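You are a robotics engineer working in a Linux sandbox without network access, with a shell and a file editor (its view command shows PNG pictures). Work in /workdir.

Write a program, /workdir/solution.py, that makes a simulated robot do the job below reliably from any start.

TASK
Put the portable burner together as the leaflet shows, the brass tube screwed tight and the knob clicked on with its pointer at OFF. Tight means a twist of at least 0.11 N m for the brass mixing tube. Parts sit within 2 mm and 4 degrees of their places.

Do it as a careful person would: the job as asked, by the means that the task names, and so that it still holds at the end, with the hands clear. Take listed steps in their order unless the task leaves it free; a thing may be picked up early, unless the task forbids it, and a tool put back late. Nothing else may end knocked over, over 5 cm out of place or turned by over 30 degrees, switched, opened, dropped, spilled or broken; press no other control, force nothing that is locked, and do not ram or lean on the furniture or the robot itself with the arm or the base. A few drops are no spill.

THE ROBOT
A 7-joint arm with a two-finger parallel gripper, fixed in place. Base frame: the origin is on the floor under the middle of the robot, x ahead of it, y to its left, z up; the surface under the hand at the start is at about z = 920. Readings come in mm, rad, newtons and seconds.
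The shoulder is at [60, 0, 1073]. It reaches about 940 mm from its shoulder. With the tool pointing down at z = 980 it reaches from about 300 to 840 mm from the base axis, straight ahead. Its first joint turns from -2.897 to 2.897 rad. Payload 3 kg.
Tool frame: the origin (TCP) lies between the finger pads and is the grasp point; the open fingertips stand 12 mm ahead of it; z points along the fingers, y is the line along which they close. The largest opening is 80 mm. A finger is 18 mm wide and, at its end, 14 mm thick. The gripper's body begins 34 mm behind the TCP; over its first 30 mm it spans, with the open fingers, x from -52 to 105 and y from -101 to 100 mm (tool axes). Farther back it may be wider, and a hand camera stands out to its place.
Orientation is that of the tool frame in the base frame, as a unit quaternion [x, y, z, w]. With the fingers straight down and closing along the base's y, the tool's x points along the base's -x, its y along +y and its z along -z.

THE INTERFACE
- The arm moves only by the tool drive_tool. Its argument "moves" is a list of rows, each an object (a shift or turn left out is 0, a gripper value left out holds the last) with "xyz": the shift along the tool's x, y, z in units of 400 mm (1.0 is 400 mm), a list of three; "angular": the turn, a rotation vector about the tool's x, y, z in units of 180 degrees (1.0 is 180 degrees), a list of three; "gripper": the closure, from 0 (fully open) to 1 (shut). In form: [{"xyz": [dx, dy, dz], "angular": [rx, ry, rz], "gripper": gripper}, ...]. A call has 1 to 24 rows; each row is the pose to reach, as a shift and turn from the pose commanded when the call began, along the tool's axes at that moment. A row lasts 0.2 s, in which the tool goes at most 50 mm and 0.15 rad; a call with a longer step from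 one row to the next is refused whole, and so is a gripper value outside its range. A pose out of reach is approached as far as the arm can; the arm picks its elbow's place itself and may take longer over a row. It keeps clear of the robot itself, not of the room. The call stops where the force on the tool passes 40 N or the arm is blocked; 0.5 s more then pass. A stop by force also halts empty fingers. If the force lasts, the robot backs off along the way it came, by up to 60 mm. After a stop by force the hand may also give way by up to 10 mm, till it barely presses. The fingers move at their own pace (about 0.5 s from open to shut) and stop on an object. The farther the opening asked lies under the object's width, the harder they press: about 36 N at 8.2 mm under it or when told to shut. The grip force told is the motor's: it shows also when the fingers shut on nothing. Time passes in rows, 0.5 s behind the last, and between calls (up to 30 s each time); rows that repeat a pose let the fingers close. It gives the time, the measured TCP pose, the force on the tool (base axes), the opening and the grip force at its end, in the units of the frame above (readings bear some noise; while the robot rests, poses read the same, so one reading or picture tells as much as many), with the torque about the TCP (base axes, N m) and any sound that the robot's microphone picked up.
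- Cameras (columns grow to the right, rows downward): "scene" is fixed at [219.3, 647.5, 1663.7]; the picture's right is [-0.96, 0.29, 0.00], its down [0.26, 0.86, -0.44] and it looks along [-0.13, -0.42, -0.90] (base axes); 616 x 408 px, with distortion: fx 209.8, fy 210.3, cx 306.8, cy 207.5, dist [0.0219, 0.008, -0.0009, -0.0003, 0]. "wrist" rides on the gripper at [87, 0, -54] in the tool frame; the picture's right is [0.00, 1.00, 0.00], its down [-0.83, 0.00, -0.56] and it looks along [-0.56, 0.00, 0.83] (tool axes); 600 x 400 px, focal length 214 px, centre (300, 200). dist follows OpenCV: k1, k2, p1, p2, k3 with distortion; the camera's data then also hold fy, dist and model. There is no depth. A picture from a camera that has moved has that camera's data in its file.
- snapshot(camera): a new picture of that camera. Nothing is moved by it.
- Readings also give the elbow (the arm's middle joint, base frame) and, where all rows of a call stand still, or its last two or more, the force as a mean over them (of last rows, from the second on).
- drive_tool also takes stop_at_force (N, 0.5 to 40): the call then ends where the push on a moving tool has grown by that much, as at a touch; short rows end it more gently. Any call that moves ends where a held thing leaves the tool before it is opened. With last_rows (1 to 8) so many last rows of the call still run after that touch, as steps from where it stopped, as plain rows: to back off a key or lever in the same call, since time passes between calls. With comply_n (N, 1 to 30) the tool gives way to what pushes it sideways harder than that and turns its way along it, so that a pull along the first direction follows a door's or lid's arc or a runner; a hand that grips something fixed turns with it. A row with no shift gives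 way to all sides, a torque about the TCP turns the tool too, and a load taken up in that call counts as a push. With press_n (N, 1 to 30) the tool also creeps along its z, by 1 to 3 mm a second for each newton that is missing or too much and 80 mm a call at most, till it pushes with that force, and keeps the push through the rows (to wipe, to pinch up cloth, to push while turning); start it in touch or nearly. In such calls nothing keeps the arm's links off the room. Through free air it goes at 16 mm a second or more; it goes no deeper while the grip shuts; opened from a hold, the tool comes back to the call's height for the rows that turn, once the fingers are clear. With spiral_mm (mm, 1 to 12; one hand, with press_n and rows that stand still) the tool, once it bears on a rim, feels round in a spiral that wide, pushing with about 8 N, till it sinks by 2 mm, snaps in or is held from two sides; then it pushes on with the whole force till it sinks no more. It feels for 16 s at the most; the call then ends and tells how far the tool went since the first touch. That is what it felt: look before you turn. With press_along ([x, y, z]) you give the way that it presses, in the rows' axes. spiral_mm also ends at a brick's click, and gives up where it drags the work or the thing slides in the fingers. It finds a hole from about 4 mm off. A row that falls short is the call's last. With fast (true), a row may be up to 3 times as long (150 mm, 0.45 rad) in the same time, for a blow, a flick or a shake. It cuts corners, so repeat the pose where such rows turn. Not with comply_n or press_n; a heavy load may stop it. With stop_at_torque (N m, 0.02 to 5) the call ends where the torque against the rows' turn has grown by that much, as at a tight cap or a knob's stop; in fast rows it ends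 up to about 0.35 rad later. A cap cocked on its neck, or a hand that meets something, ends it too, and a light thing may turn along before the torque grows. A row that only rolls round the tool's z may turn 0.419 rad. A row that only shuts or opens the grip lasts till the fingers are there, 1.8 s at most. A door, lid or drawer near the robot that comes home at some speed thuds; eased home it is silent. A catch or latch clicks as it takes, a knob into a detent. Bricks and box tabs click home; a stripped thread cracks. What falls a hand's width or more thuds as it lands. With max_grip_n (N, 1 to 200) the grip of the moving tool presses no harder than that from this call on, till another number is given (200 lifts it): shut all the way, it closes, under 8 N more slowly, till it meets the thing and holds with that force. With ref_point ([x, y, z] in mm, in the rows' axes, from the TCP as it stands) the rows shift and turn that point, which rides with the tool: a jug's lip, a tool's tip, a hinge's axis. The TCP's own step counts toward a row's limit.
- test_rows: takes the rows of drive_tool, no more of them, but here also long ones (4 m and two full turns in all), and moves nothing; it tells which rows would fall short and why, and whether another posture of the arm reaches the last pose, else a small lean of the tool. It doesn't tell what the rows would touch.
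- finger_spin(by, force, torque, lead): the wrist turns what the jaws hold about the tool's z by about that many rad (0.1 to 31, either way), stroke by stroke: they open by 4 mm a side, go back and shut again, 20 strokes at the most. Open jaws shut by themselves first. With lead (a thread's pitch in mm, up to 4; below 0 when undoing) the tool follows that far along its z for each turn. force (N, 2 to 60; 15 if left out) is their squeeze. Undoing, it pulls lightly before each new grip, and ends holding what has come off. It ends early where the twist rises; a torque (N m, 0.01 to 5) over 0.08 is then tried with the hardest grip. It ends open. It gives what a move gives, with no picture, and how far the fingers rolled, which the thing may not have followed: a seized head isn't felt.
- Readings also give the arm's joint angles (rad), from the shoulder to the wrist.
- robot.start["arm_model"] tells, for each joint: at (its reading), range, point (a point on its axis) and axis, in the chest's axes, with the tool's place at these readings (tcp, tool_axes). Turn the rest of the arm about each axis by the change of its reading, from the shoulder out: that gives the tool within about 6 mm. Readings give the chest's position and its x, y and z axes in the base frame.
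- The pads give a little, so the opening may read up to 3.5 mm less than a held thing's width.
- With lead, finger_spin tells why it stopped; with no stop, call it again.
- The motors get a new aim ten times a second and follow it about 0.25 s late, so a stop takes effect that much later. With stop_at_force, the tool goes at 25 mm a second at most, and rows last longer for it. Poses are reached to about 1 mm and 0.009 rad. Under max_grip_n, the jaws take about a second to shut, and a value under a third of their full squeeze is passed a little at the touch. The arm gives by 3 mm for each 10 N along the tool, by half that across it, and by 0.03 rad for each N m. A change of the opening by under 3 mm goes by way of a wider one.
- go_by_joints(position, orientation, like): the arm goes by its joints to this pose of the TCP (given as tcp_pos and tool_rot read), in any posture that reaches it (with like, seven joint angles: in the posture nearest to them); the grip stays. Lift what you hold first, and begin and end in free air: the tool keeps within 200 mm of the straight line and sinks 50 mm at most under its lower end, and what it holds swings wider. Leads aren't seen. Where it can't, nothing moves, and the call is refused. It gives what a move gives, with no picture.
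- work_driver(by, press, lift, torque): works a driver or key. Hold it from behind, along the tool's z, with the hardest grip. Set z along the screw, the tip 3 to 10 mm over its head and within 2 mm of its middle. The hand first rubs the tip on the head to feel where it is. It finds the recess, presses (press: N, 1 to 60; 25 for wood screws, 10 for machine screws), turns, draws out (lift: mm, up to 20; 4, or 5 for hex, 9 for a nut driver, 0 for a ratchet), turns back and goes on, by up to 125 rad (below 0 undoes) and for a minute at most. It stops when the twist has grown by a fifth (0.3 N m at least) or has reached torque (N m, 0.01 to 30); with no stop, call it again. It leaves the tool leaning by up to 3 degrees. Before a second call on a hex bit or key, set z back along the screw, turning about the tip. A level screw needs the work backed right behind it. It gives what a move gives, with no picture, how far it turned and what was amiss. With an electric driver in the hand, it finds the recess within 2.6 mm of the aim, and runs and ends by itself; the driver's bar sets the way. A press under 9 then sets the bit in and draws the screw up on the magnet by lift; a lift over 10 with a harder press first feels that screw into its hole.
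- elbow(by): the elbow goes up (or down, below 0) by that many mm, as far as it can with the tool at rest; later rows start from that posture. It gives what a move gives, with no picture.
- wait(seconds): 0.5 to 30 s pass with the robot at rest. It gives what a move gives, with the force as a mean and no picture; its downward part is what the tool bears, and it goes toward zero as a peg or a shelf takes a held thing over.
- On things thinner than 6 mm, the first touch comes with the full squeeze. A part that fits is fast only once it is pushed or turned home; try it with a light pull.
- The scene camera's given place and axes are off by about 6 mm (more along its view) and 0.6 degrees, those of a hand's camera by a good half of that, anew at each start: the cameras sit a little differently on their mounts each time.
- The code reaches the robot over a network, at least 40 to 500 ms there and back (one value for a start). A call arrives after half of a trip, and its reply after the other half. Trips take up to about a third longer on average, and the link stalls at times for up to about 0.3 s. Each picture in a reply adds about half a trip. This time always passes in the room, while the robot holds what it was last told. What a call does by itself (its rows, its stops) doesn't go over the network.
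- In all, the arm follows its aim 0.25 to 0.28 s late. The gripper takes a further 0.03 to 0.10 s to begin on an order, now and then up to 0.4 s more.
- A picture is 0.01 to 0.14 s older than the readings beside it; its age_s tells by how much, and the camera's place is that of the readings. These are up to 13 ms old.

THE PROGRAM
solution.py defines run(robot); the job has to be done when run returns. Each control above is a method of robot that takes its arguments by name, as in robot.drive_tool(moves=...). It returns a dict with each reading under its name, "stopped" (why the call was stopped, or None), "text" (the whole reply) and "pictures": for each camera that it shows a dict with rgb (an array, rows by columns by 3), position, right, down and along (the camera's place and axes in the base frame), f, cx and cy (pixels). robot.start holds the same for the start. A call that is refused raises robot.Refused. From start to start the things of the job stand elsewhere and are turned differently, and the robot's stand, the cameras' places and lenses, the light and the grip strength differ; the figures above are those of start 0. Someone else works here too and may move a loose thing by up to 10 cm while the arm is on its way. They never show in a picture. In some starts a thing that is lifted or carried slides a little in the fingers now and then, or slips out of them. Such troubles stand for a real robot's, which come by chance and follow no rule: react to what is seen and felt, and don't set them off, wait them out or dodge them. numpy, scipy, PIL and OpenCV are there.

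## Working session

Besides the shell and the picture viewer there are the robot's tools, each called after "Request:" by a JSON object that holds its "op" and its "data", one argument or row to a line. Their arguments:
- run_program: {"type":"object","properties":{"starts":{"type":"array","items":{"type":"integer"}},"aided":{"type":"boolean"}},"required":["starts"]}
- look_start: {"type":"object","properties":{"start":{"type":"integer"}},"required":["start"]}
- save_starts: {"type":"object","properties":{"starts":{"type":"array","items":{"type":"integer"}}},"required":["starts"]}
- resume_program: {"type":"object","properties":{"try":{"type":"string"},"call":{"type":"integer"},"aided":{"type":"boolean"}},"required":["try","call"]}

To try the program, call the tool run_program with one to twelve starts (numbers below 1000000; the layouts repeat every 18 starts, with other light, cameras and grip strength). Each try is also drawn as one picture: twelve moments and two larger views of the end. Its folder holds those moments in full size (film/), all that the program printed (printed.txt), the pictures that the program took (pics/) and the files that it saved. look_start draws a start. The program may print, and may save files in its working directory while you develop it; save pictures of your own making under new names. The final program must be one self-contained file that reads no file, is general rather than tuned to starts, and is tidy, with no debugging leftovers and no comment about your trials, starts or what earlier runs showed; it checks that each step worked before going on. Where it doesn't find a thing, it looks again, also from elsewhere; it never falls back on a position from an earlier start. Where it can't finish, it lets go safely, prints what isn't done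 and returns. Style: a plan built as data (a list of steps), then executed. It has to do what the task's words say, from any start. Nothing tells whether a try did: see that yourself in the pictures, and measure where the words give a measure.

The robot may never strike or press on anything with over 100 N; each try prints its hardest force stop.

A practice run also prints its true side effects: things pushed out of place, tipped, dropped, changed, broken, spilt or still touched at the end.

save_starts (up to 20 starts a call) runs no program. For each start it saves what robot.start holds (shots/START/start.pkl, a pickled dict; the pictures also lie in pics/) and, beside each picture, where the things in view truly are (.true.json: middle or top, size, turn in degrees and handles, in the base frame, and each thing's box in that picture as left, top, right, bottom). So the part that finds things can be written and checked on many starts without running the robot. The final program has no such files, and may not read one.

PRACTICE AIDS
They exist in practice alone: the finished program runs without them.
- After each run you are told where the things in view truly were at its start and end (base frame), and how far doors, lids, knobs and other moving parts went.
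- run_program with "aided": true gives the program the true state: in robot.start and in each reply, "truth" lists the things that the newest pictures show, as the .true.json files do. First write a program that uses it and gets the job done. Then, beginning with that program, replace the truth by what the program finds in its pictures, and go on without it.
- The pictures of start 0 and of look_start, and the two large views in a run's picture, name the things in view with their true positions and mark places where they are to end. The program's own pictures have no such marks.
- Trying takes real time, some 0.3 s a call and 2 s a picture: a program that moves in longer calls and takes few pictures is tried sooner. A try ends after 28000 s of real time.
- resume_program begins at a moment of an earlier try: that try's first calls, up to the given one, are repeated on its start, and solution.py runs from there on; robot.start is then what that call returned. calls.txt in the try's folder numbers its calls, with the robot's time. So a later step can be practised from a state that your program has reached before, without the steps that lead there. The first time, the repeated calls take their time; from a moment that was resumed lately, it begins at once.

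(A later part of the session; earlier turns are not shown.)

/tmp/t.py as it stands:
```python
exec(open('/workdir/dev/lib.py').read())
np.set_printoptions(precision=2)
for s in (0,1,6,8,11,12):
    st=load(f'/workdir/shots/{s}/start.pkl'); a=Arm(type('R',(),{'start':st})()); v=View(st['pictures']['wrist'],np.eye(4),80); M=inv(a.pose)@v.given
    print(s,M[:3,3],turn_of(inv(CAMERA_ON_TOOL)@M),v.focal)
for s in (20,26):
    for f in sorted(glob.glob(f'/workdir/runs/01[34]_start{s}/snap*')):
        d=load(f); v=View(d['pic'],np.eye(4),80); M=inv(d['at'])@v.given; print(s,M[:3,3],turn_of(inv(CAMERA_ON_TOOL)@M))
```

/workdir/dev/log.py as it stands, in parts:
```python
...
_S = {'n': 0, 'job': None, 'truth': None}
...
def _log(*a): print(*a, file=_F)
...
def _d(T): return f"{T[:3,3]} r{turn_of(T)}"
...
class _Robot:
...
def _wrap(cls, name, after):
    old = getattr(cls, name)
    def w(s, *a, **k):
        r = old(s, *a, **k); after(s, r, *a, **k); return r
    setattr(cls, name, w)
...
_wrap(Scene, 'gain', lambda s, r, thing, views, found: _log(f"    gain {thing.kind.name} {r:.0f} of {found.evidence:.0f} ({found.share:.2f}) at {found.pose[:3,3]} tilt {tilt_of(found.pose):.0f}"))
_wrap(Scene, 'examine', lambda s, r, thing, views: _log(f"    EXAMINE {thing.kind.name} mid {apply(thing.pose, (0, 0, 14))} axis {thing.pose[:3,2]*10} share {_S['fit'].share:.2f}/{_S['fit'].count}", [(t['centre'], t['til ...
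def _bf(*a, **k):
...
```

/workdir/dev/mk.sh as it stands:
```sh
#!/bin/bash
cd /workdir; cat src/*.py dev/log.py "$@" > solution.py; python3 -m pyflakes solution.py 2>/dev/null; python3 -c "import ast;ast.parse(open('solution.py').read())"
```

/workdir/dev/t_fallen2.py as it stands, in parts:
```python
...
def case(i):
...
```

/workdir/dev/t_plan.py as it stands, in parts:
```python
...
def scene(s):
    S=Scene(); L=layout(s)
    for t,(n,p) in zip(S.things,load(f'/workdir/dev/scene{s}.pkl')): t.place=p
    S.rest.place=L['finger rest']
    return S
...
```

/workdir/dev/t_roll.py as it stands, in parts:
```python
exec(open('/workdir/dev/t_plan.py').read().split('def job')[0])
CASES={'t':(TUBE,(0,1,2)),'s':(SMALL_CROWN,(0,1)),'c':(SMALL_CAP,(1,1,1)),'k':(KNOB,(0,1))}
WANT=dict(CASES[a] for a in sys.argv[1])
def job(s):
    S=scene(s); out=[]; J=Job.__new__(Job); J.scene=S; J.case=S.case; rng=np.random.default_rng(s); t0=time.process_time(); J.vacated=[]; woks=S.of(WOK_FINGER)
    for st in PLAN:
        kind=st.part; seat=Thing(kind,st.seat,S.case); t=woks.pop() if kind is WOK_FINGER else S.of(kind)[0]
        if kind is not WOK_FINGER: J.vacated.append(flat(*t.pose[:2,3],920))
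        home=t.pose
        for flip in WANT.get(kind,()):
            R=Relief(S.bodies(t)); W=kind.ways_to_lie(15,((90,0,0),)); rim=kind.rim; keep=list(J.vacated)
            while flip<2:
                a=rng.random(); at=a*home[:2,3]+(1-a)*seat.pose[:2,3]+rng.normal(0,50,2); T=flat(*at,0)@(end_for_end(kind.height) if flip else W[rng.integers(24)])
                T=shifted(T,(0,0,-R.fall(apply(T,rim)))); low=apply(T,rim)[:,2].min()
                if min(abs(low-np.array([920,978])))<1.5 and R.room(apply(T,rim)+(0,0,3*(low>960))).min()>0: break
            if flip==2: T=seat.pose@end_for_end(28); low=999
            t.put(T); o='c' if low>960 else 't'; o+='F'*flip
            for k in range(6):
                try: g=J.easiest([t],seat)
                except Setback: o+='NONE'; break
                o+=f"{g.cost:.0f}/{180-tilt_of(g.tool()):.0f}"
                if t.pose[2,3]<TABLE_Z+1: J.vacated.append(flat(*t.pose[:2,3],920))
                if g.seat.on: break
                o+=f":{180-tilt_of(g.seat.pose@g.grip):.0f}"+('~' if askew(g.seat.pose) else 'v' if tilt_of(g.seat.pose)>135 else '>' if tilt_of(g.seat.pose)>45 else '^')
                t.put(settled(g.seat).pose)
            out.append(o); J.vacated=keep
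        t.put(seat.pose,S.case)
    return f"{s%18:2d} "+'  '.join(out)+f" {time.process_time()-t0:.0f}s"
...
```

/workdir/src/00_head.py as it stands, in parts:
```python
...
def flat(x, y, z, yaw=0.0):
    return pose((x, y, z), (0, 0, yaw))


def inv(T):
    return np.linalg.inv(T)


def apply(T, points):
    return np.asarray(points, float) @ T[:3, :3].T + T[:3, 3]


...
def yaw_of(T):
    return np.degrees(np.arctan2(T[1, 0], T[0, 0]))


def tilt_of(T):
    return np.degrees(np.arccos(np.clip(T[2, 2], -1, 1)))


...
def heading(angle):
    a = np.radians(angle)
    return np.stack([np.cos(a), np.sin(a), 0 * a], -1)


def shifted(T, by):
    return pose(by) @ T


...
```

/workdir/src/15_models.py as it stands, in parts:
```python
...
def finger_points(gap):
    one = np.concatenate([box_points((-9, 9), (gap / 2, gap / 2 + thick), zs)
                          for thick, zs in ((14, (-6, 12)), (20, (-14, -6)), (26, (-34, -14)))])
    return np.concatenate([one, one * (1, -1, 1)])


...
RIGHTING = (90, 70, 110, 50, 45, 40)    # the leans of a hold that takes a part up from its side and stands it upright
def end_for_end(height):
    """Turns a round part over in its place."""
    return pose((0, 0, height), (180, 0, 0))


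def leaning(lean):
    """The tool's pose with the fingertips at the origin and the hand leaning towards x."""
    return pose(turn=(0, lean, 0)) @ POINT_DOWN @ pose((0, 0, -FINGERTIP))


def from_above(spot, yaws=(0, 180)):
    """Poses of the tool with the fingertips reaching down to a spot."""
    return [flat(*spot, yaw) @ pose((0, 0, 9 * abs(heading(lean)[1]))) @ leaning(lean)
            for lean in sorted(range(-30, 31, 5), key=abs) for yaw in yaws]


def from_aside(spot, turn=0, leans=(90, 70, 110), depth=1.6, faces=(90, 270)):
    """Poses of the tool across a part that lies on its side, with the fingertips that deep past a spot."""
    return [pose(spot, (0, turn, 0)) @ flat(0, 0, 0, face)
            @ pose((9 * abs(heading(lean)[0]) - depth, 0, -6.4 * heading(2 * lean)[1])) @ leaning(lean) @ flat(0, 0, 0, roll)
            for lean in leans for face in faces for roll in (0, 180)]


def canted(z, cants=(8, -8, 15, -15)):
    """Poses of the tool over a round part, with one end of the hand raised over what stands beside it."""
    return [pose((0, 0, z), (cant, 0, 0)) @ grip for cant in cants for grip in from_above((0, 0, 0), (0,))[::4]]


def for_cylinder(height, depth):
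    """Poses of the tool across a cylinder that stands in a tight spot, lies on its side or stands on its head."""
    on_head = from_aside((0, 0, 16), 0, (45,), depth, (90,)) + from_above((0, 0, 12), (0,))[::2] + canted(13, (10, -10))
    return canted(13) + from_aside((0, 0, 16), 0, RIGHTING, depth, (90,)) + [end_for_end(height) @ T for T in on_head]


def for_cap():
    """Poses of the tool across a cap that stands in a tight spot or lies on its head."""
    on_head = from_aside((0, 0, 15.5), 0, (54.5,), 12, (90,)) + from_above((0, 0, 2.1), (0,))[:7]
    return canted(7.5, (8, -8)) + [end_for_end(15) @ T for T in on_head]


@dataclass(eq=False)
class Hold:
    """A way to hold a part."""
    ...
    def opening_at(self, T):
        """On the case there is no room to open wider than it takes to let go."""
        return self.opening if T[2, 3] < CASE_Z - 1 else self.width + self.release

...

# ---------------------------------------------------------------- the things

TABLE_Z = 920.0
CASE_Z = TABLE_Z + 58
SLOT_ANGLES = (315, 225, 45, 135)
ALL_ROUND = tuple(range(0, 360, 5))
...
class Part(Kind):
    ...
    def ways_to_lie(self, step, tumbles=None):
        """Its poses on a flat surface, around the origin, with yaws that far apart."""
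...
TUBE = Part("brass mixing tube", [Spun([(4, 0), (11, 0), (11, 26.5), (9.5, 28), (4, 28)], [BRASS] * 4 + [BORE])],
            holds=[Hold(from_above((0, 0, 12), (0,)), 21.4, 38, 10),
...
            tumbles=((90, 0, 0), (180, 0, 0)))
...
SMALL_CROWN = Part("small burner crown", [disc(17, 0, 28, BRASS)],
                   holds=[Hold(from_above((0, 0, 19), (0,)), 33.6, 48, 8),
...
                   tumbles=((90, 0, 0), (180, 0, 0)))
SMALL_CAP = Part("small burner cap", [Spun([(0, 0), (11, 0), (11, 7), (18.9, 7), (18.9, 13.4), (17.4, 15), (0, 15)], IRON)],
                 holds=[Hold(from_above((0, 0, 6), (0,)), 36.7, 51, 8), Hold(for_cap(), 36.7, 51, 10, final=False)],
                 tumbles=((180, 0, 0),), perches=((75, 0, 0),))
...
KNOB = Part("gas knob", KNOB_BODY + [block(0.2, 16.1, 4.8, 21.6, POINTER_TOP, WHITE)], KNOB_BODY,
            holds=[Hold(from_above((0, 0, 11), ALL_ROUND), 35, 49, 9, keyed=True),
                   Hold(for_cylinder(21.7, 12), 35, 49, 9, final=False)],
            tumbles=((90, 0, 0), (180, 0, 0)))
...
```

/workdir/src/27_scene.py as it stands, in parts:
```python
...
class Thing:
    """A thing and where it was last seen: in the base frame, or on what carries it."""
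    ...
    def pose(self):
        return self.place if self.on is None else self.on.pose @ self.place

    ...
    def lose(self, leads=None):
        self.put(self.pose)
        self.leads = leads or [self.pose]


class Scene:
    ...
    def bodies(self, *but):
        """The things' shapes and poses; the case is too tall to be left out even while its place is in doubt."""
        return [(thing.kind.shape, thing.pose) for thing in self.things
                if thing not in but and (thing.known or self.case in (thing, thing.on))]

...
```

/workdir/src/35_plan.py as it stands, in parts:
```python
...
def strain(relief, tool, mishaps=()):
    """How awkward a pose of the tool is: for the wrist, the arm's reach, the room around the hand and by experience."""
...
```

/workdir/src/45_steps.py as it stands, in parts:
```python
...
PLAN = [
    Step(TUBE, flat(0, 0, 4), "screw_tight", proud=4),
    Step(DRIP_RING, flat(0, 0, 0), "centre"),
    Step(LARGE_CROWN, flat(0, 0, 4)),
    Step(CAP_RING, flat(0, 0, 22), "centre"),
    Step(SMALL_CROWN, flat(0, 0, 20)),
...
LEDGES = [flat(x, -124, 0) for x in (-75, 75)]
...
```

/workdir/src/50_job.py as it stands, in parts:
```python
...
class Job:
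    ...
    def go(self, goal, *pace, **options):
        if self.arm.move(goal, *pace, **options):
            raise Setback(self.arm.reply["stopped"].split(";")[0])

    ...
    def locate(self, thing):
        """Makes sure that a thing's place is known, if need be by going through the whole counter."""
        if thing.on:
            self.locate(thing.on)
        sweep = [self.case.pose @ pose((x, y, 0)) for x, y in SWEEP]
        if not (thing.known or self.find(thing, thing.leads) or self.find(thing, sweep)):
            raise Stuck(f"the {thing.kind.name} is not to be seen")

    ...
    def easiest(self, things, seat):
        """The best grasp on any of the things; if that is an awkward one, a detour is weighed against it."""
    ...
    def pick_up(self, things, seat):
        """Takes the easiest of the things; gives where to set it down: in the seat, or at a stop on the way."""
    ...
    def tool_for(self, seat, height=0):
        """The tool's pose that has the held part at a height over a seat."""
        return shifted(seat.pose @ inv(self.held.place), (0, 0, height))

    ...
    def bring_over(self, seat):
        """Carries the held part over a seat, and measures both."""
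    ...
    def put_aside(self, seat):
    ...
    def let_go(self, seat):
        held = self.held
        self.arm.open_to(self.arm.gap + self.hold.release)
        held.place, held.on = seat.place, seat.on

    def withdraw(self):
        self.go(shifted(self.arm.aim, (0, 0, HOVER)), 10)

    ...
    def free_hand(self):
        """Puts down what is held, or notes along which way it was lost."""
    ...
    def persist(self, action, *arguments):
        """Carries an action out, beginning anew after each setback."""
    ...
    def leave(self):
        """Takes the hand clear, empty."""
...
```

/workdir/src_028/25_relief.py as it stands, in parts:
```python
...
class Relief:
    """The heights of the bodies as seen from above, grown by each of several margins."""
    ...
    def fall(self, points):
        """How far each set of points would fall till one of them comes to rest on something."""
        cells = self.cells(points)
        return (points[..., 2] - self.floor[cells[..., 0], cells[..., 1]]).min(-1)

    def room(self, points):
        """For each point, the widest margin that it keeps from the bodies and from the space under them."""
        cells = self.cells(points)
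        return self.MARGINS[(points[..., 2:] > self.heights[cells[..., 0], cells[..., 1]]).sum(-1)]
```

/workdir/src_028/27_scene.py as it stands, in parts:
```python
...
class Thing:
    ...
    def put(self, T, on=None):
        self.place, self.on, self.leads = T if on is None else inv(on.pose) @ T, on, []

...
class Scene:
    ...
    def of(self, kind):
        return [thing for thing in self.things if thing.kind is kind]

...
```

```bash
cd /workdir; export OMP_NUM_THREADS=1 OPENBLAS_NUM_THREADS=1; cat > /tmp/a.py <<'E'
exec(open('/workdir/dev/t_plan.py').read().split('def job')[0])
for s in (18,26,29,32):
    S=scene(s); rng=np.random.default_rng(s); kind=TUBE; t=S.of(kind)[0]; seat=Thing(kind,PLAN[0].seat,S.case); home=t.pose
    R=Relief(S.bodies(t)); W=kind.ways_to_lie(15,((90,0,0),)); rim=kind.rim
    while True:
        a=rng.random(); at=a*home[:2,3]+(1-a)*seat.pose[:2,3]+rng.normal(0,50,2); T=flat(*at,0)@W[rng.integers(24)]
        T=shifted(T,(0,0,-R.fall(apply(T,rim)))); low=apply(T,rim)[:,2].min()
        if min(abs(low-np.array([920,978])))<1.5 and R.room(apply(T,rim)+(0,0,3*(low>960))).min()>0: break
    t.put(T); print(s,apply(inv(S.case.pose),T[:3,3]),(inv(S.case.pose)@T)[:3,2],low)
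    h=kind.holds[1]; F=finger_points(h.opening_at(T))
    for k,g in enumerate(h.grips):
        best=None
        for a in range(0,360,5):
            X=T@flat(0,0,0,a)@g
            if X[2,2]>-.5: continue
            P=apply(X,F); r=(strain(R,X),R.room(P).min(),P[:,2].min()-low)
            if r[1] and r[0]<np.inf and P[:,2].min()>921 and (best is None or r[0]<best[0]): best=r
        if best: print('   ',k,round(180-tilt_of(g)),np.round(best,1))
E
python3 /tmp/a.py
```

```text
18 [101.43 -78.78  11.  ] [-0.4   0.92  0.  ] 978.0
26 [  71.84 -197.88  -47.  ] [-0.55  0.83  0.  ] 920.0
29 [  7.47 -42.86  11.  ] [0. 1. 0.] 978.0
32 [ 171.88 -166.45  -47.  ] [-0.87 -0.5   0.  ] 920.0
```

```bash
cd /workdir; export OMP_NUM_THREADS=1 OPENBLAS_NUM_THREADS=1; python3 - <<'E'
def sub(f,a,b,n=1):
    s=open(f).read(); assert s.count(a)==n,(f,a,s.count(a))
    open(f,'w').write(s.replace(a,b))
M='src/15_models.py'
s=open(M).read(); a=s.index("def for_cylinder("); b=s.index("@dataclass(eq=False)\nclass Hold")
s=s[:a]+s[b:]
s=s.replace('''

# ---------------------------------------------------------------- the things
''','''

def cylinder_holds(width, height, depth):
    """For a cylinder that stands in a tight spot, lies on its side or stands on its head: across it, or by its ends."""
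    on_side = from_aside((0, 0, 16), 0, RIGHTING, depth, (90,)) + from_aside((0, 0, height / 2), 0, (90,), 3, (90,))
    on_head = from_aside((0, 0, 16), 0, (45,), depth, (90,)) + from_above((0, 0, 12), (0,))[::3] + canted(13, 10)
    across = canted(13, 8) + canted(13, 15) + on_side + [end_for_end(height) @ T for T in on_head]
    by_ends = [pose((0, 0, height / 2), (turn, 0, 0)) @ pose((0, 0, z)) @ leaning(0) for turn in (90, -90) for z in (-4, 4.5)]
    return [Hold(grips, span, span + 14, 9, final=False) for grips, span in ((across, width), (by_ends, height))]


def cap_hold(width, height):
    """For a cap that stands in a tight spot or lies on its head."""
    on_head = from_aside((0, 0, 15.5), 0, (54.5,), 12, (90,)) + from_above((0, 0, 2.1), (0,))[:7]
    return Hold(canted(7.5, 8) + [end_for_end(height) @ T for T in on_head], width, width + 14, 10, final=False)


# ---------------------------------------------------------------- the things
''')
open(M,'w').write(s)
sub(M,'def canted(z, cants=(8, -8, 15, -15)):','def canted(z, cant):')
sub(M,'[pose((0, 0, z), (cant, 0, 0)) @ grip for cant in cants for grip in from_above((0, 0, 0), (0,))[::4]]','[pose((0, 0, z), (turn, 0, 0)) @ leaning(lean) @ pose((0, 0, -abs(lean) / 6)) for turn in (cant, -cant) for lean in (0, 15, -15)]')
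sub(M,'''21.4, 38, 10),
                   Hold(for_cylinder(28, 7.5), 21.4, 38, 10, final=False)],''','''21.4, 38, 10), *cylinder_holds(21.4, 28, 7.5)],''')
sub(M,'''33.6, 48, 8),
                          Hold(for_cylinder(28, 12), 33.6, 48, 8, final=False)],''','''33.6, 48, 8), *cylinder_holds(33.6, 28, 12)],''')
sub(M,"Hold(for_cap(), 36.7, 51, 10, final=False)","cap_hold(36.7, 15)")
sub(M,'''keyed=True),
                   Hold(for_cylinder(21.7, 12), 35, 49, 9, final=False)],''','''keyed=True), *cylinder_holds(35, 21.7, 12)],''')
E
sed -i "s/CASES={'t':(TUBE,(0,1,2)),'s':(SMALL_CROWN,(0,1)),'c':(SMALL_CAP,(1,1,1)),'k':(KNOB,(0,1))}/CASES={'t':(TUBE,(0,0)),'s':(SMALL_CROWN,(0,0)),'c':(SMALL_CAP,(1,1,1)),'k':(KNOB,(0,1))}/" dev/t_roll.py
timeout 570 python3 dev/t_roll.py tsk 18 21 26 29 32 35
```

```text
 0 c107/0:0>87/45:45^24/0  tNONE  t71/0:0>54/50:40^8/0  t67/0:0>51/50:40^8/0  c82/30:20~NONE  tF124/45:45>80/20:0>53/50:40^10/5 171s
 3 t91/0:0>75/40:50^24/0  t90/40:50^24/0  t69/10:0>52/50:40^8/0  c54/50:40^8/0  t80/0:20~NONE  tF128/45:45>83/20:0>55/50:40^11/5 164s
 8 t137/10:0>88/40:50^24/0  t112/10:0>88/40:50^24/0  c69/0:0>52/50:40^8/0  c71/0:0>52/50:40^8/0  t73/0:0>54/50:40^11/5  tF122/45:45>75/0:0>54/50:40^11/5 180s
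11 c106/0:0>75/50:40^23/10  c77/45:45^23/10  t71/0:0>54/50:40^8/0  tNONE  t79/15:0>57/50:40^11/0  tF140/45:45>93/15:0>57/50:40^11/0 151s
14 t117/5:10~NONE  c96/0:10~NONE  c76/0:5>58/50:40^8/0  t76/0:5>58/50:40^8/0  t87/0:5>65/50:40^15/0  cF139/45:45>86/0:5>65/50:40^15/0 161s
17 c118/0:0>88/45:45^24/5  c90/40:50^24/0  t68/10:0>51/50:40^8/0  c70/0:0>51/50:40^8/0  c97/20:20>53/50:40^11/5  tF132/45:45>83/0:20~NONE 169s
```

```bash
cd /workdir; export OMP_NUM_THREADS=1 OPENBLAS_NUM_THREADS=1; sed -i "s/'~' if askew(g.seat.pose)/'~' if 10<tilt_of(g.seat.pose)<80/; s/t.put(settled(g.seat).pose)/t.put(settled(g.seat).pose if o[-1]=='~' else g.seat.pose)/" dev/t_roll.py
cat > dev/x_small.py <<'E'

def _carry(s, thing, target):
    for _ in range(5):
        seat = s.pick_up([thing], target); s.put_aside(seat)
        if np.linalg.norm((seat.pose - target.pose)[:3, 2:]) < 0.1: return
def _spots(s, thing, rng, near):
    R = Relief(s.scene.bodies(thing))
    spots = [s.case.pose @ flat(x, y, -58) for x, y in rng.uniform((130, -170), (near, 120), (400, 2))]
    return [T for T in spots if R.room(apply(T, np.concatenate([r * heading(ALL_ROUND) for r in (10, 25, 35)]))).min() >= 8]
def _lay(s, kind, mode, rng):
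    _log('===== LAY', kind.name, mode); print(kind.name[-5:], mode, end=' ')
    thing = s.scene.of(kind)[0]; s.locate(thing); holds = kind.holds
    try:
        if kind is SMALL_CAP:
            for ledge in LEDGES:
                try: _carry(s, thing, Thing(kind, s.case.pose @ ledge)); break
                except Setback: pass
            kind.holds = [Hold([g for g in from_aside((0, 0, 20), 0, (54.5,), 12, (90,))], 36.7, 51, 10)]
            for T in [s.vacated[0] @ w for w in kind.ways_to_lie(30, ((-104.5, 0, 0), (104.5, 0, 0)))]:
                try: s.easiest([thing], Thing(kind, T))
                except Setback: continue
                seat = s.pick_up([thing], Thing(kind, T)); s.bring_over(seat)
                T = s.tool_for(seat, 22); T = T @ pose(turn=(0, 17, 0)) if (T @ pose(turn=(0, 17, 0)))[2, 2] > T[2, 2] else T @ pose(turn=(0, -17, 0))
                s.go(T, 6); s.let_go(seat); s.withdraw(); break
        else:
            for h in holds[1:]: h.final = True
            ways = kind.ways_to_lie(10, ((90, 0, 0),))
            targets = [Thing(kind, T @ (ways[rng.integers(36)] if mode == 'lie' else end_for_end(kind.height))) for T in _spots(s, thing, rng, 200 if mode == 'lie' else 330)]
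            for target in targets[:4]:
                try: s.easiest([thing], target)
                except Setback: continue
                _carry(s, thing, target); break
    finally:
        kind.holds = holds
        for h in holds[1:]: h.final = False
    _log('===== LOST', _d(thing.pose), thing.pose[:3, 2] * 10)
    thing.lose([flat(*(thing.pose[:3, 3] + rng.normal(0, 30, 3)))])
def _right(s, step):
    thing = s.scene.of(step.part)[0]
    for _ in range(6):
        s.locate(thing)
        if tilt_of(thing.pose) < 5: print('upright;', end=' '); return
        s.put_aside(s.pick_up([thing], Thing(step.part, step.seat, s.case)))
def run(robot):
    try:
        job = Job(_Robot(robot)); job.persist(job.survey)
        rng = np.random.default_rng(int(abs(job.case.pose[1, 3]) * 10))
        for kind, mode in TESTS:
            step = [st for st in PLAN if st.part is kind][0]; mode = mode or rng.choice(['lie', 'flip'])
            try:
                job.free_hand(); _lay(job, kind, mode, rng)
            except Setback as e: print('lay failed', e)
            if kind is SMALL_CAP:
                job.persist(_right, job, step)
                if job.scene.of(kind)[0].pose[2, 3] > 950: job.persist(_carry, job, job.scene.of(kind)[0], Thing(kind, job.vacated[0]))
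            elif kind is SMALL_CROWN: job.persist(_right, job, step)
            else: job.persist(job.fit_part, step)
        job.leave()
    except Exception: _log(_tb.format_exc()); print(_tb.format_exc()[-600:])
E
echo "TESTS = [(SMALL_CAP, 'flip'), (KNOB, None)]" > /tmp/t.py; python3 - <<'E'
f='/workdir/dev/log.py'; s=open(f).read()
a=s.index("_wrap(Scene, 'examine'"); b=s.index("\n",a)
s=s[:a]+'''_wrap(Scene, 'examine', lambda s, r, thing, views: _log(f"    EXAMINE {thing.kind.name} known {thing.known} mid {apply(thing.pose, (0, 0, thing.kind.height / 2))} axis {thing.pose[:3,2]*10} yaw {yaw_of(thing.pose)-90:.0f}", [(t['centre'], t['tilt'], t['yaw']) for t in _S['truth'] or [] if t['name'] == thing.kind.name]))'''+s[b:]
open(f,'w').write(s)
E
dev/mk.sh /tmp/t.py dev/x_small.py
```

```text
(no output)
```

Request:
{"op": "run_program", "data": {
  "starts": [0,1,2,5,10,13],
  "aided": true
}}

```text
start 0: the program ran to its end; ended at 586 s after 232 calls; force stops 0; side effects: none; picture: runs/029_start0/film.png
truly, at the start (base frame, mm): portable burner case middle [542.0, -50.0, 957.0], turned -83.0 degrees; drip ring middle [543.0, 207.0, 928.0], turned -84.0 degrees; large burner crown middle [496.0, 376.0, 932.0], turned 84.0 degrees; cap ring middle [495.0, 557.0, 927.0], turned 71.0 degrees; small burner crown middle [437.0, -436.0, 934.0], turned 0.0 degrees; small burner cap middle [457.0, -278.0, 927.0], turned -173.0 degrees; wok support finger middle [641.0, -287.0, 974.0], turned 91.0 degrees; wok support finger middle [695.0, -286.0, 974.0], turned 91.0 degrees; wok support finger middle [643.0, -398.0, 974.0], turned -89.0 degrees; wok support finger middle [697.0, -397.0, 974.0], turned -89.0 degrees; brass mixing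 tube middle [566.0, -389.0, 934.0], turned -72.0 degrees; gas knob middle [505.0, -366.0, 931.0], turned -157.0 degrees; finger rest middle [669.0, -342.0, 932.0], turned -89.0 degrees
truly, at the end (base frame, mm): portable burner case middle [542.0, -50.0, 957.0], turned -83.0 degrees; drip ring middle [543.0, 207.0, 928.0], turned -84.0 degrees; large burner crown middle [496.0, 376.0, 932.0], turned 84.0 degrees; cap ring middle [495.0, 557.0, 927.0], turned 71.0 degrees; small burner crown middle [437.0, -436.0, 934.0], turned 0.0 degrees; small burner cap middle [519.0, -269.0, 927.0], turned -140.0 degrees; wok support finger middle [641.0, -287.0, 974.0], turned 91.0 degrees; wok support finger middle [695.0, -286.0, 974.0], turned 91.0 degrees; wok support finger middle [697.0, -397.0, 974.0], turned -89.0 degrees; gas knob middle [443.0, -61.0, 991.0], turned -83.0 degrees; finger rest middle [669.0, -342.0, 932.0], turned -89.0 degrees
r cap flip lay failed it has slipped from the fingers
Trying again: stopped in row 1: the held thing left the tool.
upright;  knob lie

start 1: the program ran to its end; ended at 139 s after 54 calls; force stops 0; side effects: wb cap is still touched; wb finger2 is still touched; picture: runs/029_start1/film.png
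truly, at the start (base frame, mm): portable burner case middle [438.0, 34.0, 957.0], turned -92.0 degrees; drip ring middle [419.0, 264.0, 928.0], turned -80.0 degrees; large burner crown middle [428.0, 441.0, 932.0], turned 70.0 degrees; cap ring middle [431.0, 574.0, 927.0], turned 6.0 degrees; small burner crown middle [446.0, -144.0, 934.0], turned 121.0 degrees; small burner cap middle [351.0, -272.0, 927.0], turned -118.0 degrees; wok support finger middle [511.0, -173.0, 974.0], turned 90.0 degrees; wok support finger middle [565.0, -173.0, 974.0], turned 90.0 degrees; wok support finger middle [511.0, -284.0, 974.0], turned -90.0 degrees; wok support finger middle [565.0, -284.0, 974.0], turned -90.0 degrees; brass mixing tube middle [361.0, -135.0, 934.0], turned 93.0 degrees; gas knob middle [451.0, -230.0, 931.0], turned -62.0 degrees; finger rest middle [538.0, -229.0, 932.0], turned -90.0 degrees; portable burner leaflet middle [779.0, -136.0, 1053.0], turned -103.0 degrees
truly, at the end (base frame, mm): portable burner case middle [438.0, 34.0, 957.0], turned -92.0 degrees; drip ring middle [419.0, 264.0, 928.0], turned -80.0 degrees; large burner crown middle [428.0, 441.0, 932.0], turned 70.0 degrees; cap ring middle [431.0, 574.0, 927.0], turned 6.0 degrees; small burner crown middle [446.0, -144.0, 934.0], turned 121.0 degrees; small burner cap middle [353.0, -269.0, 968.0], turned 132.0 degrees; wok support finger middle [511.0, -173.0, 974.0], turned 90.0 degrees; wok support finger middle [565.0, -173.0, 974.0], turned 90.0 degrees; wok support finger middle [517.0, -284.0, 974.0], turned -90.0 degrees; wok support finger middle [565.0, -284.0, 974.0], turned -90.0 degrees; brass mixing tube middle [361.0, -135.0, 934.0], turned 93.0 degrees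; gas knob middle [451.0, -230.0, 931.0], turned -62.0 degrees; finger rest middle [538.0, -229.0, 932.0], turned -90.0 degrees; portable burner leaflet middle [779.0, -136.0, 1053.0], turned -103.0 degrees
r cap flip lay failed stopped in row 6: the arm was blocked (hand on something outside)
Trying again: there is no free way.
Trying again: there is no free way.
Trying again: there is no free way.
Trying again: there is no free way.
Trying again: there is no free way.
Trying again: there is no free way.
Trying again: there is no free way.
Trying again: there is no free way.
Traceback (most recent call last):
  File "solution.py", line 1832, in run
    job.persist(_right, job, step)
    ~~~~~~~~~~~^^^^^^^^^^^^^^^^^^^
  File "solution.py", line 1654, in persist
    raise Stuck("too many attempts have failed")
<run_path>.Stuck: too many attempts have failed

start 2: the program ran to its end; ended at 872 s after 338 calls; force stops 1, the hardest at 40 N; side effects: none; picture: runs/029_start2/film.png
truly, at the start (base frame, mm): portable burner case middle [505.0, 52.0, 957.0], turned -85.0 degrees; drip ring middle [437.0, 278.0, 928.0], turned -88.0 degrees; large burner crown middle [437.0, 434.0, 932.0], turned -76.0 degrees; cap ring middle [429.0, 580.0, 927.0], turned 100.0 degrees; small burner crown middle [745.0, -241.0, 934.0], turned -150.0 degrees; small burner cap middle [376.0, -228.0, 927.0], turned 143.0 degrees; wok support finger middle [556.0, -194.0, 974.0], turned 98.0 degrees; wok support finger middle [610.0, -187.0, 974.0], turned 98.0 degrees; wok support finger middle [571.0, -304.0, 974.0], turned -82.0 degrees; wok support finger middle [625.0, -297.0, 974.0], turned -82.0 degrees; brass mixing tube middle [440.0, -134.0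, 934.0], turned -80.0 degrees; gas knob middle [491.0, -243.0, 931.0], turned 166.0 degrees; finger rest middle [591.0, -245.0, 932.0], turned -82.0 degrees
truly, at the end (base frame, mm): portable burner case middle [505.0, 52.0, 957.0], turned -85.0 degrees; drip ring middle [437.0, 278.0, 928.0], turned -88.0 degrees; large burner crown middle [437.0, 434.0, 932.0], turned -76.0 degrees; cap ring middle [429.0, 580.0, 927.0], turned 100.0 degrees; small burner crown middle [745.0, -241.0, 934.0], turned -150.0 degrees; small burner cap middle [353.0, -233.0, 927.0], turned -99.0 degrees; wok support finger middle [556.0, -194.0, 974.0], turned 98.0 degrees; wok support finger middle [610.0, -187.0, 974.0], turned 98.0 degrees; wok support finger middle [571.0, -304.0, 974.0], turned -82.0 degrees; wok support finger middle [625.0, -297.0, 974.0], turned -82.0 degrees; brass mixing tube middle [440.0, -134.0, 934.0], turned -80.0 degrees; gas knob middle [407.0, 43.0, 991.0], turned -85.0 degrees; finger rest middle [591.0, -245.0, 932.0], turned -82.0 degrees
r cap flip lay failed stopped in row 7: the force on the tool passed its limit at 40 N (the readings are from after the stop)
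upright;  knob flip

start 5: the program ran to its end; ended at 684 s after 304 calls; force stops 0; side effects: none; picture: runs/029_start5/film.png
truly, at the start (base frame, mm): portable burner case middle [601.0, 0.0, 957.0], turned -90.0 degrees; drip ring middle [547.0, 224.0, 928.0], turned -98.0 degrees; large burner crown middle [560.0, 399.0, 932.0], turned -76.0 degrees; cap ring middle [619.0, 545.0, 927.0], turned 145.0 degrees; small burner crown middle [609.0, -344.0, 934.0], turned -76.0 degrees; small burner cap middle [595.0, -208.0, 927.0], turned -105.0 degrees; wok support finger middle [732.0, -211.0, 974.0], turned 83.0 degrees; wok support finger middle [785.0, -217.0, 974.0], turned 83.0 degrees; wok support finger middle [719.0, -321.0, 974.0], turned -97.0 degrees; wok support finger middle [773.0, -327.0, 974.0], turned -97.0 degrees; brass mixing tube middle [483.0, -180.0, 934.0], turned -135.0 degrees; gas knob middle [662.0, -281.0, 931.0], turned 3.0 degrees
truly, at the end (base frame, mm): portable burner case middle [601.0, 0.0, 957.0], turned -90.0 degrees; drip ring middle [547.0, 224.0, 928.0], turned -98.0 degrees; large burner crown middle [560.0, 399.0, 932.0], turned -76.0 degrees; cap ring middle [619.0, 545.0, 927.0], turned 145.0 degrees; small burner crown middle [609.0, -344.0, 934.0], turned -76.0 degrees; small burner cap middle [593.0, -232.0, 927.0], turned -32.0 degrees; wok support finger middle [732.0, -211.0, 974.0], turned 83.0 degrees; wok support finger middle [785.0, -217.0, 974.0], turned 83.0 degrees; wok support finger middle [719.0, -321.0, 974.0], turned -97.0 degrees; wok support finger middle [773.0, -327.0, 974.0], turned -97.0 degrees; brass mixing tube middle [483.0, -180.0, 934.0], turned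 -135.0 degrees; gas knob middle [502.0, 0.0, 991.0], turned -90.0 degrees; finger rest middle [752.0, -269.0, 932.0], turned -97.0 degrees
r cap flip upright;  knob lie

start 10: the program ran to its end; ended at 599 s after 239 calls; force stops 0; side effects: none; picture: runs/029_start10/film.png
truly, at the start (base frame, mm): portable burner case middle [436.0, 386.0, 957.0], turned -45.0 degrees; drip ring middle [199.0, 468.0, 928.0], turned -46.0 degrees; large burner crown middle [100.0, 627.0, 932.0], turned 157.0 degrees; cap ring middle [-8.0, 748.0, 927.0], turned 44.0 degrees; small burner crown middle [562.0, 86.0, 934.0], turned 90.0 degrees; small burner cap middle [688.0, 60.0, 927.0], turned 122.0 degrees; wok support finger middle [630.0, 302.0, 974.0], turned 106.0 degrees; wok support finger middle [682.0, 317.0, 974.0], turned 106.0 degrees; wok support finger middle [661.0, 195.0, 974.0], turned -74.0 degrees; wok support finger middle [713.0, 210.0, 974.0], turned -74.0 degrees; brass mixing tube middle [574.0, 172.0, 934.0], turned 26.0 degrees; gas knob middle [619.0, 48.0, 931.0], turned 134.0 degrees
truly, at the end (base frame, mm): portable burner case middle [436.0, 386.0, 957.0], turned -45.0 degrees; drip ring middle [199.0, 468.0, 928.0], turned -46.0 degrees; large burner crown middle [100.0, 627.0, 932.0], turned 157.0 degrees; cap ring middle [-8.0, 748.0, 927.0], turned 44.0 degrees; small burner crown middle [562.0, 86.0, 934.0], turned 90.0 degrees; small burner cap middle [687.0, 60.0, 927.0], turned 120.0 degrees; wok support finger middle [630.0, 302.0, 974.0], turned 106.0 degrees; wok support finger middle [682.0, 317.0, 974.0], turned 106.0 degrees; wok support finger middle [661.0, 195.0, 974.0], turned -74.0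 degrees; wok support finger middle [713.0, 210.0, 974.0], turned -74.0 degrees; brass mixing tube middle [574.0, 172.0, 934.0], turned 26.0 degrees; gas knob middle [366.0, 316.0, 991.0], turned -46.0 degrees; finger rest middle [671.0, 256.0, 932.0], turned -74.0 degrees; portable burner leaflet middle [771.0, 467.0, 1053.0], turned -47.0 degrees
r cap flip upright;  knob lie

start 13: the program ran to its end; ended at 618 s after 282 calls; force stops 0; side effects: none; picture: runs/029_start13/film.png
truly, at the start (base frame, mm): portable burner case middle [587.0, -11.0, 957.0], turned -94.0 degrees; drip ring middle [482.0, 244.0, 928.0], turned -1.0 degrees; large burner crown middle [501.0, 409.0, 932.0], turned -124.0 degrees; cap ring middle [478.0, 618.0, 927.0], turned -96.0 degrees; small burner crown middle [702.0, -263.0, 934.0], turned 26.0 degrees; small burner cap middle [687.0, -404.0, 927.0], turned -33.0 degrees; wok support finger middle [541.0, -209.0, 974.0], turned 94.0 degrees; wok support finger middle [594.0, -204.0, 974.0], turned 94.0 degrees; wok support finger middle [549.0, -319.0, 974.0], turned -86.0 degrees; wok support finger middle [603.0, -315.0, 974.0], turned -86.0 degrees; brass mixing tube middle [429.0, -180.0, 934.0], turned -112.0 degrees; gas knob middle [461.0, -333.0, 931.0], turned -125.0 degrees; finger rest middle [572.0, -262.0, 932.0], turned -86.0 degrees
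truly, at the end (base frame, mm): portable burner case middle [587.0, -11.0, 957.0], turned -94.0 degrees; drip ring middle [482.0, 244.0, 928.0], turned -1.0 degrees; large burner crown middle [501.0, 409.0, 932.0], turned -124.0 degrees; cap ring middle [478.0, 618.0, 927.0], turned -96.0 degrees; brass mixing tube middle [429.0, -180.0, 934.0], turned -112.0 degrees; gas knob middle [489.0, -4.0, 991.0], turned -95.0 degrees; finger rest middle [572.0, -262.0, 932.0], turned -86.0 degrees
r cap flip lay failed stopped in row 5: the arm was blocked (forearm on something outside)
upright;  knob lie
```

```bash
cd /workdir; for s in 0 2 5 10 13; do echo "#### $s"; grep -E "SETBACK|EXAMINE|=====|grasp cost|FALLEN|SEATED" runs/029_start$s/log.txt | cut -c1-170; done
```

```text
#### 0
===== LAY small burner cap flip
    grasp cost 14.1 lean 0 wrist 77 width 36.7 stop cpu 20
    EXAMINE small burner cap known True mid [427.8  13.9 985.5] axis [ 0.  0. 10.] yaw -89 [([428.0, 14.0, 985.0], 0, -172.0)]
SETBACK ('there is no room for the hand',)
SETBACK ('there is no room for the hand',)
SETBACK ('there is no room for the hand',)
SETBACK ('there is no room for the hand',)
SETBACK ('there is no room for the hand',)
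    grasp cost 53.9 lean 54 wrist 59 width 36.7 stop cpu 31
SETBACK ('it has slipped from the fingers',)
SETBACK ('stopped in row 1: the held thing left the tool',)
    EXAMINE small burner cap known True mid [ 518.7 -268.6  927.5] axis [ 0.  0. 10.] yaw -89 [([519.0, -269.0, 927.0], 0, -140.0)]
===== LAY gas knob lie
    grasp cost 53.7 lean 40 wrist 158 width 35 stop cpu 58
    EXAMINE gas knob known True mid [ 449.4 -138.4  995.8] axis [-4.  -9.2  0. ] yaw -114 [([449.0, -139.0, 996.0], 90, 157.0)]
    grasp cost 10.3 lean 0 wrist -4 width 21.7 stop cpu 62
    EXAMINE gas knob known False mid [ 417.4 -227.1  937.8] axis [9.6 2.9 0. ] yaw 17 [([412.0, -205.0, 938.0], 90, -73.0)]
===== LOST [ 407.  -230.2  937.8] r[69.1 77.5 88.4] [9.6 2.9 0. ]
===== gas knob
    FALLEN gas knob True tilts 1 [ 401.1 -208.   937.5] r[68.8 76.2 89.9] TRUE-me [ 10.9   3.  -19.5] yaw -90 tilt 90 cpu 74
    EXAMINE gas knob known True mid [ 412.  -205.2  937.8] axis [9.6 2.8 0. ] yaw 16 [([412.0, -205.0, 938.0], 90, -73.0)]
    grasp cost 76.5 lean 25 wrist 137 width 21.7 stop cpu 92
    EXAMINE gas knob known True mid [ 450.9 -137.2  995.8] axis [-4.1 -9.1  0. ] yaw -114 [([451.0, -137.0, 996.0], 90, -24.0)]
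    grasp cost 52.7 lean 50 wrist 87 width 35 stop cpu 111
    EXAMINE gas knob known True mid [ 504.  -365.4  930.9] axis [ 0.  0. 10.] yaw 79 [([504.0, -366.0, 931.0], 0, 79.0)]
    grasp cost 10.2 lean 0 wrist -1 width 35  cpu 116
    SEATED gas knob [-0.7  0.4  0. ] r[ 0.  0. -0.] share 0.71/103 views 1 TRUE-me [-0.6 -0.1  0. ] yaw 0 tilt 0 cpu 117
#### 2
===== LAY small burner cap flip
    grasp cost 14.0 lean 0 wrist 41 width 36.7 stop cpu 21
    EXAMINE small burner cap known True mid [394.7 117.  985.5] axis [ 0.  0. 10.] yaw -89 [([395.0, 117.0, 985.0], 0, -163.0)]
    grasp cost 56.1 lean 54 wrist -74 width 36.7 stop cpu 25
SETBACK ('stopped in row 7: the force on the tool passed its limit at 40 N (the readings are from after the stop)',)
    EXAMINE small burner cap known False mid [ 375.3 -228.5  938.4] axis [ 9.7 -0.   2.6] yaw -0 [([353.0, -233.0, 927.0], 0, -99.0)]
    EXAMINE small burner cap known True mid [ 353.4 -233.4  927.5] axis [ 0.  0. 10.] yaw -87 [([353.0, -233.0, 927.0], 0, -99.0)]
===== LAY gas knob flip
    grasp cost 105.5 lean 40 wrist 181 width 35 stop cpu 46
    EXAMINE gas knob known True mid [394.1 118.6 995.8] axis [-5.6  8.3  0. ] yaw -236 [([394.0, 119.0, 995.0], 90, 34.0)]
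    grasp cost 58.9 lean 0 wrist 15 width 21.7 stop cpu 61
    EXAMINE gas knob known True mid [407.2 -32.3 995.8] axis [4.4 9.  0. ] yaw -116 [([407.0, -32.0, 995.0], 90, -25.0)]
    grasp cost 42.6 lean 45 wrist 70 width 35 stop cpu 75
    EXAMINE gas knob known True mid [ 390.5 -164.   930.9] axis [  0.  -0. -10.] yaw -89 [([390.0, -163.0, 931.0], 180, -90.0)]
===== LOST [ 390.5 -164.   941.7] r[180.    1.9   0. ] [  0.  -0. -10.]
===== gas knob
    FALLEN gas knob True tilts 1 [ 390.  -164.2  921.8] r[-0.4  0.4  1.7] TRUE-me [-0.   1.2 -1.8] yaw -2 tilt 180 cpu 86
    EXAMINE gas knob known True mid [ 390.6 -163.9  930.9] axis [ -0.  -0. -10.] yaw -93 [([390.0, -163.0, 931.0], 180, -90.0)]
    EXAMINE brass mixing tube known True mid [ 440.1 -134.4  934. ] axis [ 0.  0. 10.] yaw -93 [([440.0, -134.0, 934.0], 0, -80.0)]
    grasp cost 124.4 lean 45 wrist -46 width 35 stop cpu 115
    EXAMINE gas knob known True mid [407.8 -34.6 995.8] axis [4.2 9.1 0. ] yaw -115 [([408.0, -34.0, 996.0], 90, -25.0)]
    grasp cost 72.6 lean 1 wrist -19 width 21.7 stop cpu 129
    EXAMINE gas knob known False mid [394.8 117.  995.8] axis [-5.7  8.2  0. ] yaw -55 [([378.0, 105.0, 996.0], 90, -145.0)]
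    FALLEN gas knob True tilts 1 [384.6  95.9 995.9] r[  35.9 -106.5 -109.3] TRUE-me [ -6.6   9.1 -24.9] yaw 90 tilt 90 cpu 140
    EXAMINE gas knob known True mid [378.5 104.9 995.8] axis [-5.8  8.2  0. ] yaw -235 [([378.0, 105.0, 996.0], 90, -145.0)]
    grasp cost 58.1 lean 50 wrist -80 width 35 stop cpu 153
    EXAMINE gas knob known True mid [ 490.9 -243.7  930.9] axis [ 0.  0. 10.] yaw -239 [([491.0, -243.0, 931.0], 0, 121.0)]
    grasp cost 10.0 lean 5 wrist 26 width 35  cpu 158
    SEATED gas knob [-0.7  0.4  0. ] r[0.  0.  0.6] share 0.72/100 views 1 TRUE-me [-0.3  0.6  0. ] yaw 0 tilt 0 cpu 159
#### 5
===== LAY small burner cap flip
    grasp cost 14.1 lean 0 wrist 81 width 36.7 stop cpu 19
    EXAMINE small burner cap known True mid [496.4  74.5 985.5] axis [ 0.  0. 10.] yaw -92 [([496.0, 74.0, 985.0], 0, -115.0)]
SETBACK ('there is no room for the hand',)
SETBACK ('there is no room for the hand',)
SETBACK ('there is no room for the hand',)
SETBACK ('there is no room for the hand',)
SETBACK ('there is no room for the hand',)
    grasp cost 51.1 lean 54 wrist -57 width 36.7 stop cpu 30
===== LOST [ 598.8 -201.   941.7] r[101.8 -27.3 -21.1] [-4.8 -8.4 -2.5]
    EXAMINE small burner cap known True mid [ 582.8 -232.2  927.5] axis [  0.  -0. -10.] yaw -90 [([582.0, -232.0, 927.0], 180, 128.0)]
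    grasp cost 103.0 lean 0 wrist 64 width 36.7 stop cpu 42
    EXAMINE small burner cap known True mid [496.4 -75.6 985.5] axis [  0.  -0. -10.] yaw -89 [([496.0, -76.0, 985.0], 180, 118.0)]
    grasp cost 73.4 lean 54 wrist 56 width 36.7 stop cpu 53
    EXAMINE small burner cap known False mid [ 594.8 -208.8  938.4] axis [0.  9.7 2.6] yaw -90 [([593.0, -232.0, 927.0], 0, -32.0)]
    EXAMINE small burner cap known True mid [ 593.8 -231.6  927.5] axis [ 0.  0. 10.] yaw -87 [([593.0, -232.0, 927.0], 0, -32.0)]
===== LAY gas knob lie
    grasp cost 67.7 lean 40 wrist 164 width 35 stop cpu 73
    EXAMINE gas knob known True mid [497.2 -75.8 995.8] axis [-5.  -8.7  0. ] yaw -120 [([497.0, -76.0, 995.0], 90, -30.0)]
    grasp cost 12.5 lean 0 wrist -20 width 21.7 stop cpu 78
    EXAMINE gas knob known True mid [ 665.1 -170.1  937.8] axis [-8.6 -5.   0. ] yaw -150 [([665.0, -170.0, 937.0], 90, -60.0)]
===== LOST [ 674.5 -164.7  937.8] r[ 53.7 -72.4  -9.8] [-8.6 -5.   0. ]
===== gas knob
    FALLEN gas knob False tilts 1  cpu 90
    FALLEN gas knob True tilts 16 [ 657.4 -174.6  937.5] r[ 60.4  80.7 106.9] TRUE-me [  7.6   4.6 -25.5] yaw -93 tilt 90 cpu 110
    EXAMINE gas knob known True mid [ 665.1 -170.2  937.8] axis [-8.6 -5.1  0. ] yaw -149 [([665.0, -170.0, 937.0], 90, -60.0)]
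    grasp cost 86.4 lean 1 wrist -44 width 21.7 stop cpu 124
    EXAMINE gas knob known True mid [495.7 -75.  995.8] axis [-5.  -8.6  0. ] yaw -120 [([496.0, -75.0, 995.0], 90, -30.0)]
    grasp cost 65.9 lean 50 wrist 71 width 35 stop cpu 139
    EXAMINE gas knob known True mid [ 662.8 -285.8  930.9] axis [ 0.  0. 10.] yaw 11 [([663.0, -286.0, 931.0], 0, 11.0)]
    grasp cost 14.1 lean 10 wrist 37 width 35  cpu 145
    SEATED gas knob [ 0.  -0.6  0. ] r[ 0.   0.  -0.3] share 0.91/97 views 1 TRUE-me [-0.3  0.2  0. ] yaw -0 tilt 0 cpu 145
#### 10
===== LAY small burner cap flip
    grasp cost 15.0 lean 0 wrist -30 width 36.7 stop cpu 20
    EXAMINE small burner cap known True mid [309.5 364.3 985.5] axis [ 0.  0. 10.] yaw -89 [([310.0, 364.0, 985.0], 0, -118.0)]
SETBACK ('there is no room for the hand',)
SETBACK ('there is no room for the hand',)
SETBACK ('there is no room for the hand',)
SETBACK ('there is no room for the hand',)
SETBACK ('there is no room for the hand',)
SETBACK ('there is no room for the hand',)
SETBACK ('there is no room for the hand',)
SETBACK ('there is no room for the hand',)
SETBACK ('there is no room for the hand',)
SETBACK ('there is no room for the hand',)
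SETBACK ('there is no room for the hand',)
SETBACK ('there is no room for the hand',)
SETBACK ('there is no room for the hand',)
SETBACK ('there is no room for the hand',)
SETBACK ('there is no room for the hand',)
SETBACK ('there is no room for the hand',)
SETBACK ('there is no room for the hand',)
SETBACK ('there is no room for the hand',)
SETBACK ('there is no room for the hand',)
SETBACK ('there is no room for the hand',)
SETBACK ('there is no room for the hand',)
SETBACK ('there is no room for the hand',)
SETBACK ('there is no room for the hand',)
SETBACK ('there is no room for the hand',)
===== LOST [309.5 364.3 978. ] r[0.  0.  1.4] [ 0.  0. 10.]
    FALLEN small burner cap True tilts 1 [309.8 364.1 978.3] r[-0.5 -1.3 -1.5] TRUE-me [ 0.2 -0.1 -0.3] yaw -116 tilt 0 cpu 67
    EXAMINE small burner cap known True mid [309.5 364.3 985.5] axis [ 0.  0. 10.] yaw -93 [([310.0, 364.0, 985.0], 0, -118.0)]
    grasp cost 15.0 lean 0 wrist 41 width 36.7 stop cpu 70
    EXAMINE small burner cap known True mid [687.7  60.2 927.5] axis [ 0.  0. 10.] yaw -86 [([687.0, 60.0, 927.0], 0, 120.0)]
===== LAY gas knob lie
    grasp cost 64.9 lean 45 wrist 44 width 35 stop cpu 90
    EXAMINE gas knob known True mid [420.1 260.2 995.8] axis [ 2.6 -9.6  0. ] yaw -75 [([420.0, 260.0, 996.0], 90, -164.0)]
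    grasp cost 15.7 lean 0 wrist -21 width 21.7 stop cpu 95
    EXAMINE gas knob known True mid [465.2 181.6 937.8] axis [ -0.8 -10.    0. ] yaw -94 [([465.0, 181.0, 938.0], 90, 176.0)]
===== LOST [466.1 192.4 937.8] r[89.9 -3.5 -3.5] [ -0.8 -10.    0. ]
===== gas knob
    FALLEN gas knob True tilts 1 [465.7 192.5 938.4] r[ 89.5   6.5 -12.4] TRUE-me [ -0.7 -11.5 -23.4] yaw -90 tilt 90 cpu 109
    EXAMINE gas knob known True mid [465.  181.6 938.5] axis [ -0.8 -10.    0.1] yaw -95 [([465.0, 181.0, 938.0], 90, 176.0)]
    grasp cost 81.9 lean 2 wrist 61 width 35 stop cpu 125
    EXAMINE gas knob known True mid [425.2 261.5 995.8] axis [ 2.7 -9.6  0. ] yaw -74 [([425.0, 261.0, 996.0], 90, -164.0)]
    grasp cost 57.7 lean 50 wrist 71 width 35 stop cpu 140
    EXAMINE gas knob known True mid [620.2  49.  930.9] axis [ 0.  0. 10.] yaw -247 [([620.0, 49.0, 931.0], 0, 113.0)]
    grasp cost 10.1 lean 0 wrist -2 width 35  cpu 146
    SEATED gas knob [-0.6  0.2  0. ] r[ 0.   0.  -1.3] share 0.89/102 views 1 TRUE-me [-0.5  0.2  0. ] yaw -2 tilt 0 cpu 147
#### 13
===== LAY small burner cap flip
    grasp cost 14.7 lean 5 wrist -41 width 36.7 stop cpu 19
SETBACK ('it is not where it was',)
    EXAMINE small burner cap known True mid [ 751.  -338.3  927.5] axis [ 0.  0. 10.] yaw -91 [([751.0, -339.0, 927.0], 0, -37.0)]
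    grasp cost 14.3 lean 5 wrist 36 width 36.7 stop cpu 22
    EXAMINE small burner cap known True mid [477.2 -77.6 985.5] axis [ 0.  0. 10.] yaw -90 [([477.0, -78.0, 985.0], 0, -35.0)]
SETBACK ('there is no room for the hand',)
SETBACK ('there is no room for the hand',)
    grasp cost 51.8 lean 54 wrist 51 width 36.7 stop cpu 29
SETBACK ('stopped in row 5: the arm was blocked (forearm on something outside)',)
    EXAMINE small burner cap known False mid [ 751.6 -338.6  938.4] axis [-8.4  4.8  2.6] yaw -211 [([778.0, -351.0, 927.0], 0, 85.0)]
    EXAMINE small burner cap known True mid [ 778.3 -350.7  927.5] axis [ 0.  0. 10.] yaw -90 [([778.0, -351.0, 927.0], 0, 85.0)]
===== LAY gas knob lie
    grasp cost 61.3 lean 45 wrist 170 width 35 stop cpu 50
    EXAMINE gas knob known True mid [488.3  72.7 995.8] axis [-4.4  9.   0. ] yaw -244 [([488.0, 72.0, 995.0], 90, 26.0)]
    grasp cost 14.8 lean 0 wrist 16 width 21.7 stop cpu 55
    EXAMINE gas knob known False mid [ 664.  -188.4  937.8] axis [-8.3  5.6  0. ] yaw -34 [([656.0, -201.0, 938.0], 90, 56.0)]
===== LOST [ 673.  -194.5  937.8] r[-86.7 -36.8  51.3] [-8.3  5.6  0. ]
===== gas knob
    FALLEN gas knob True tilts 1 [ 665.6 -206.9  938.1] r[ 38.4 -96.7 -85.4] TRUE-me [ -9.6   5.9 -23.1] yaw -89 tilt 90 cpu 67
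    EXAMINE gas knob known True mid [ 656.8 -200.8  937.8] axis [-8.2  5.8  0. ] yaw -35 [([656.0, -201.0, 938.0], 90, 56.0)]
    grasp cost 96.0 lean 13 wrist 73 width 21.7 stop cpu 82
    EXAMINE gas knob known False mid [488.1  71.6 995.8] axis [-4.4  9.   0. ] yaw -64 [([476.0, 65.0, 996.0], 90, 26.0)]
    FALLEN gas knob True tilts 1 [481.1  55.8 996.3] r[  21.5 -111.2 -109.9] TRUE-me [ -5.1   9.2 -23.3] yaw -91 tilt 90 cpu 93
    EXAMINE gas knob known True mid [476.3  66.  995.8] axis [-4.5  9.   0. ] yaw -244 [([476.0, 65.0, 996.0], 90, 26.0)]
    grasp cost 53.2 lean 45 wrist -78 width 35 stop cpu 106
    EXAMINE gas knob known True mid [ 461.7 -331.8  930.9] axis [ 0.  0. 10.] yaw -206 [([461.0, -332.0, 931.0], 0, 154.0)]
    grasp cost 9.5 lean 5 wrist 29 width 35  cpu 112
    SEATED gas knob [-0.2  0.6  0. ] r[ 0.   0.  -0.4] share 0.92/106 views 1 TRUE-me [ 0.3 -0.5  0. ] yaw -1 tilt 0 cpu 113
```

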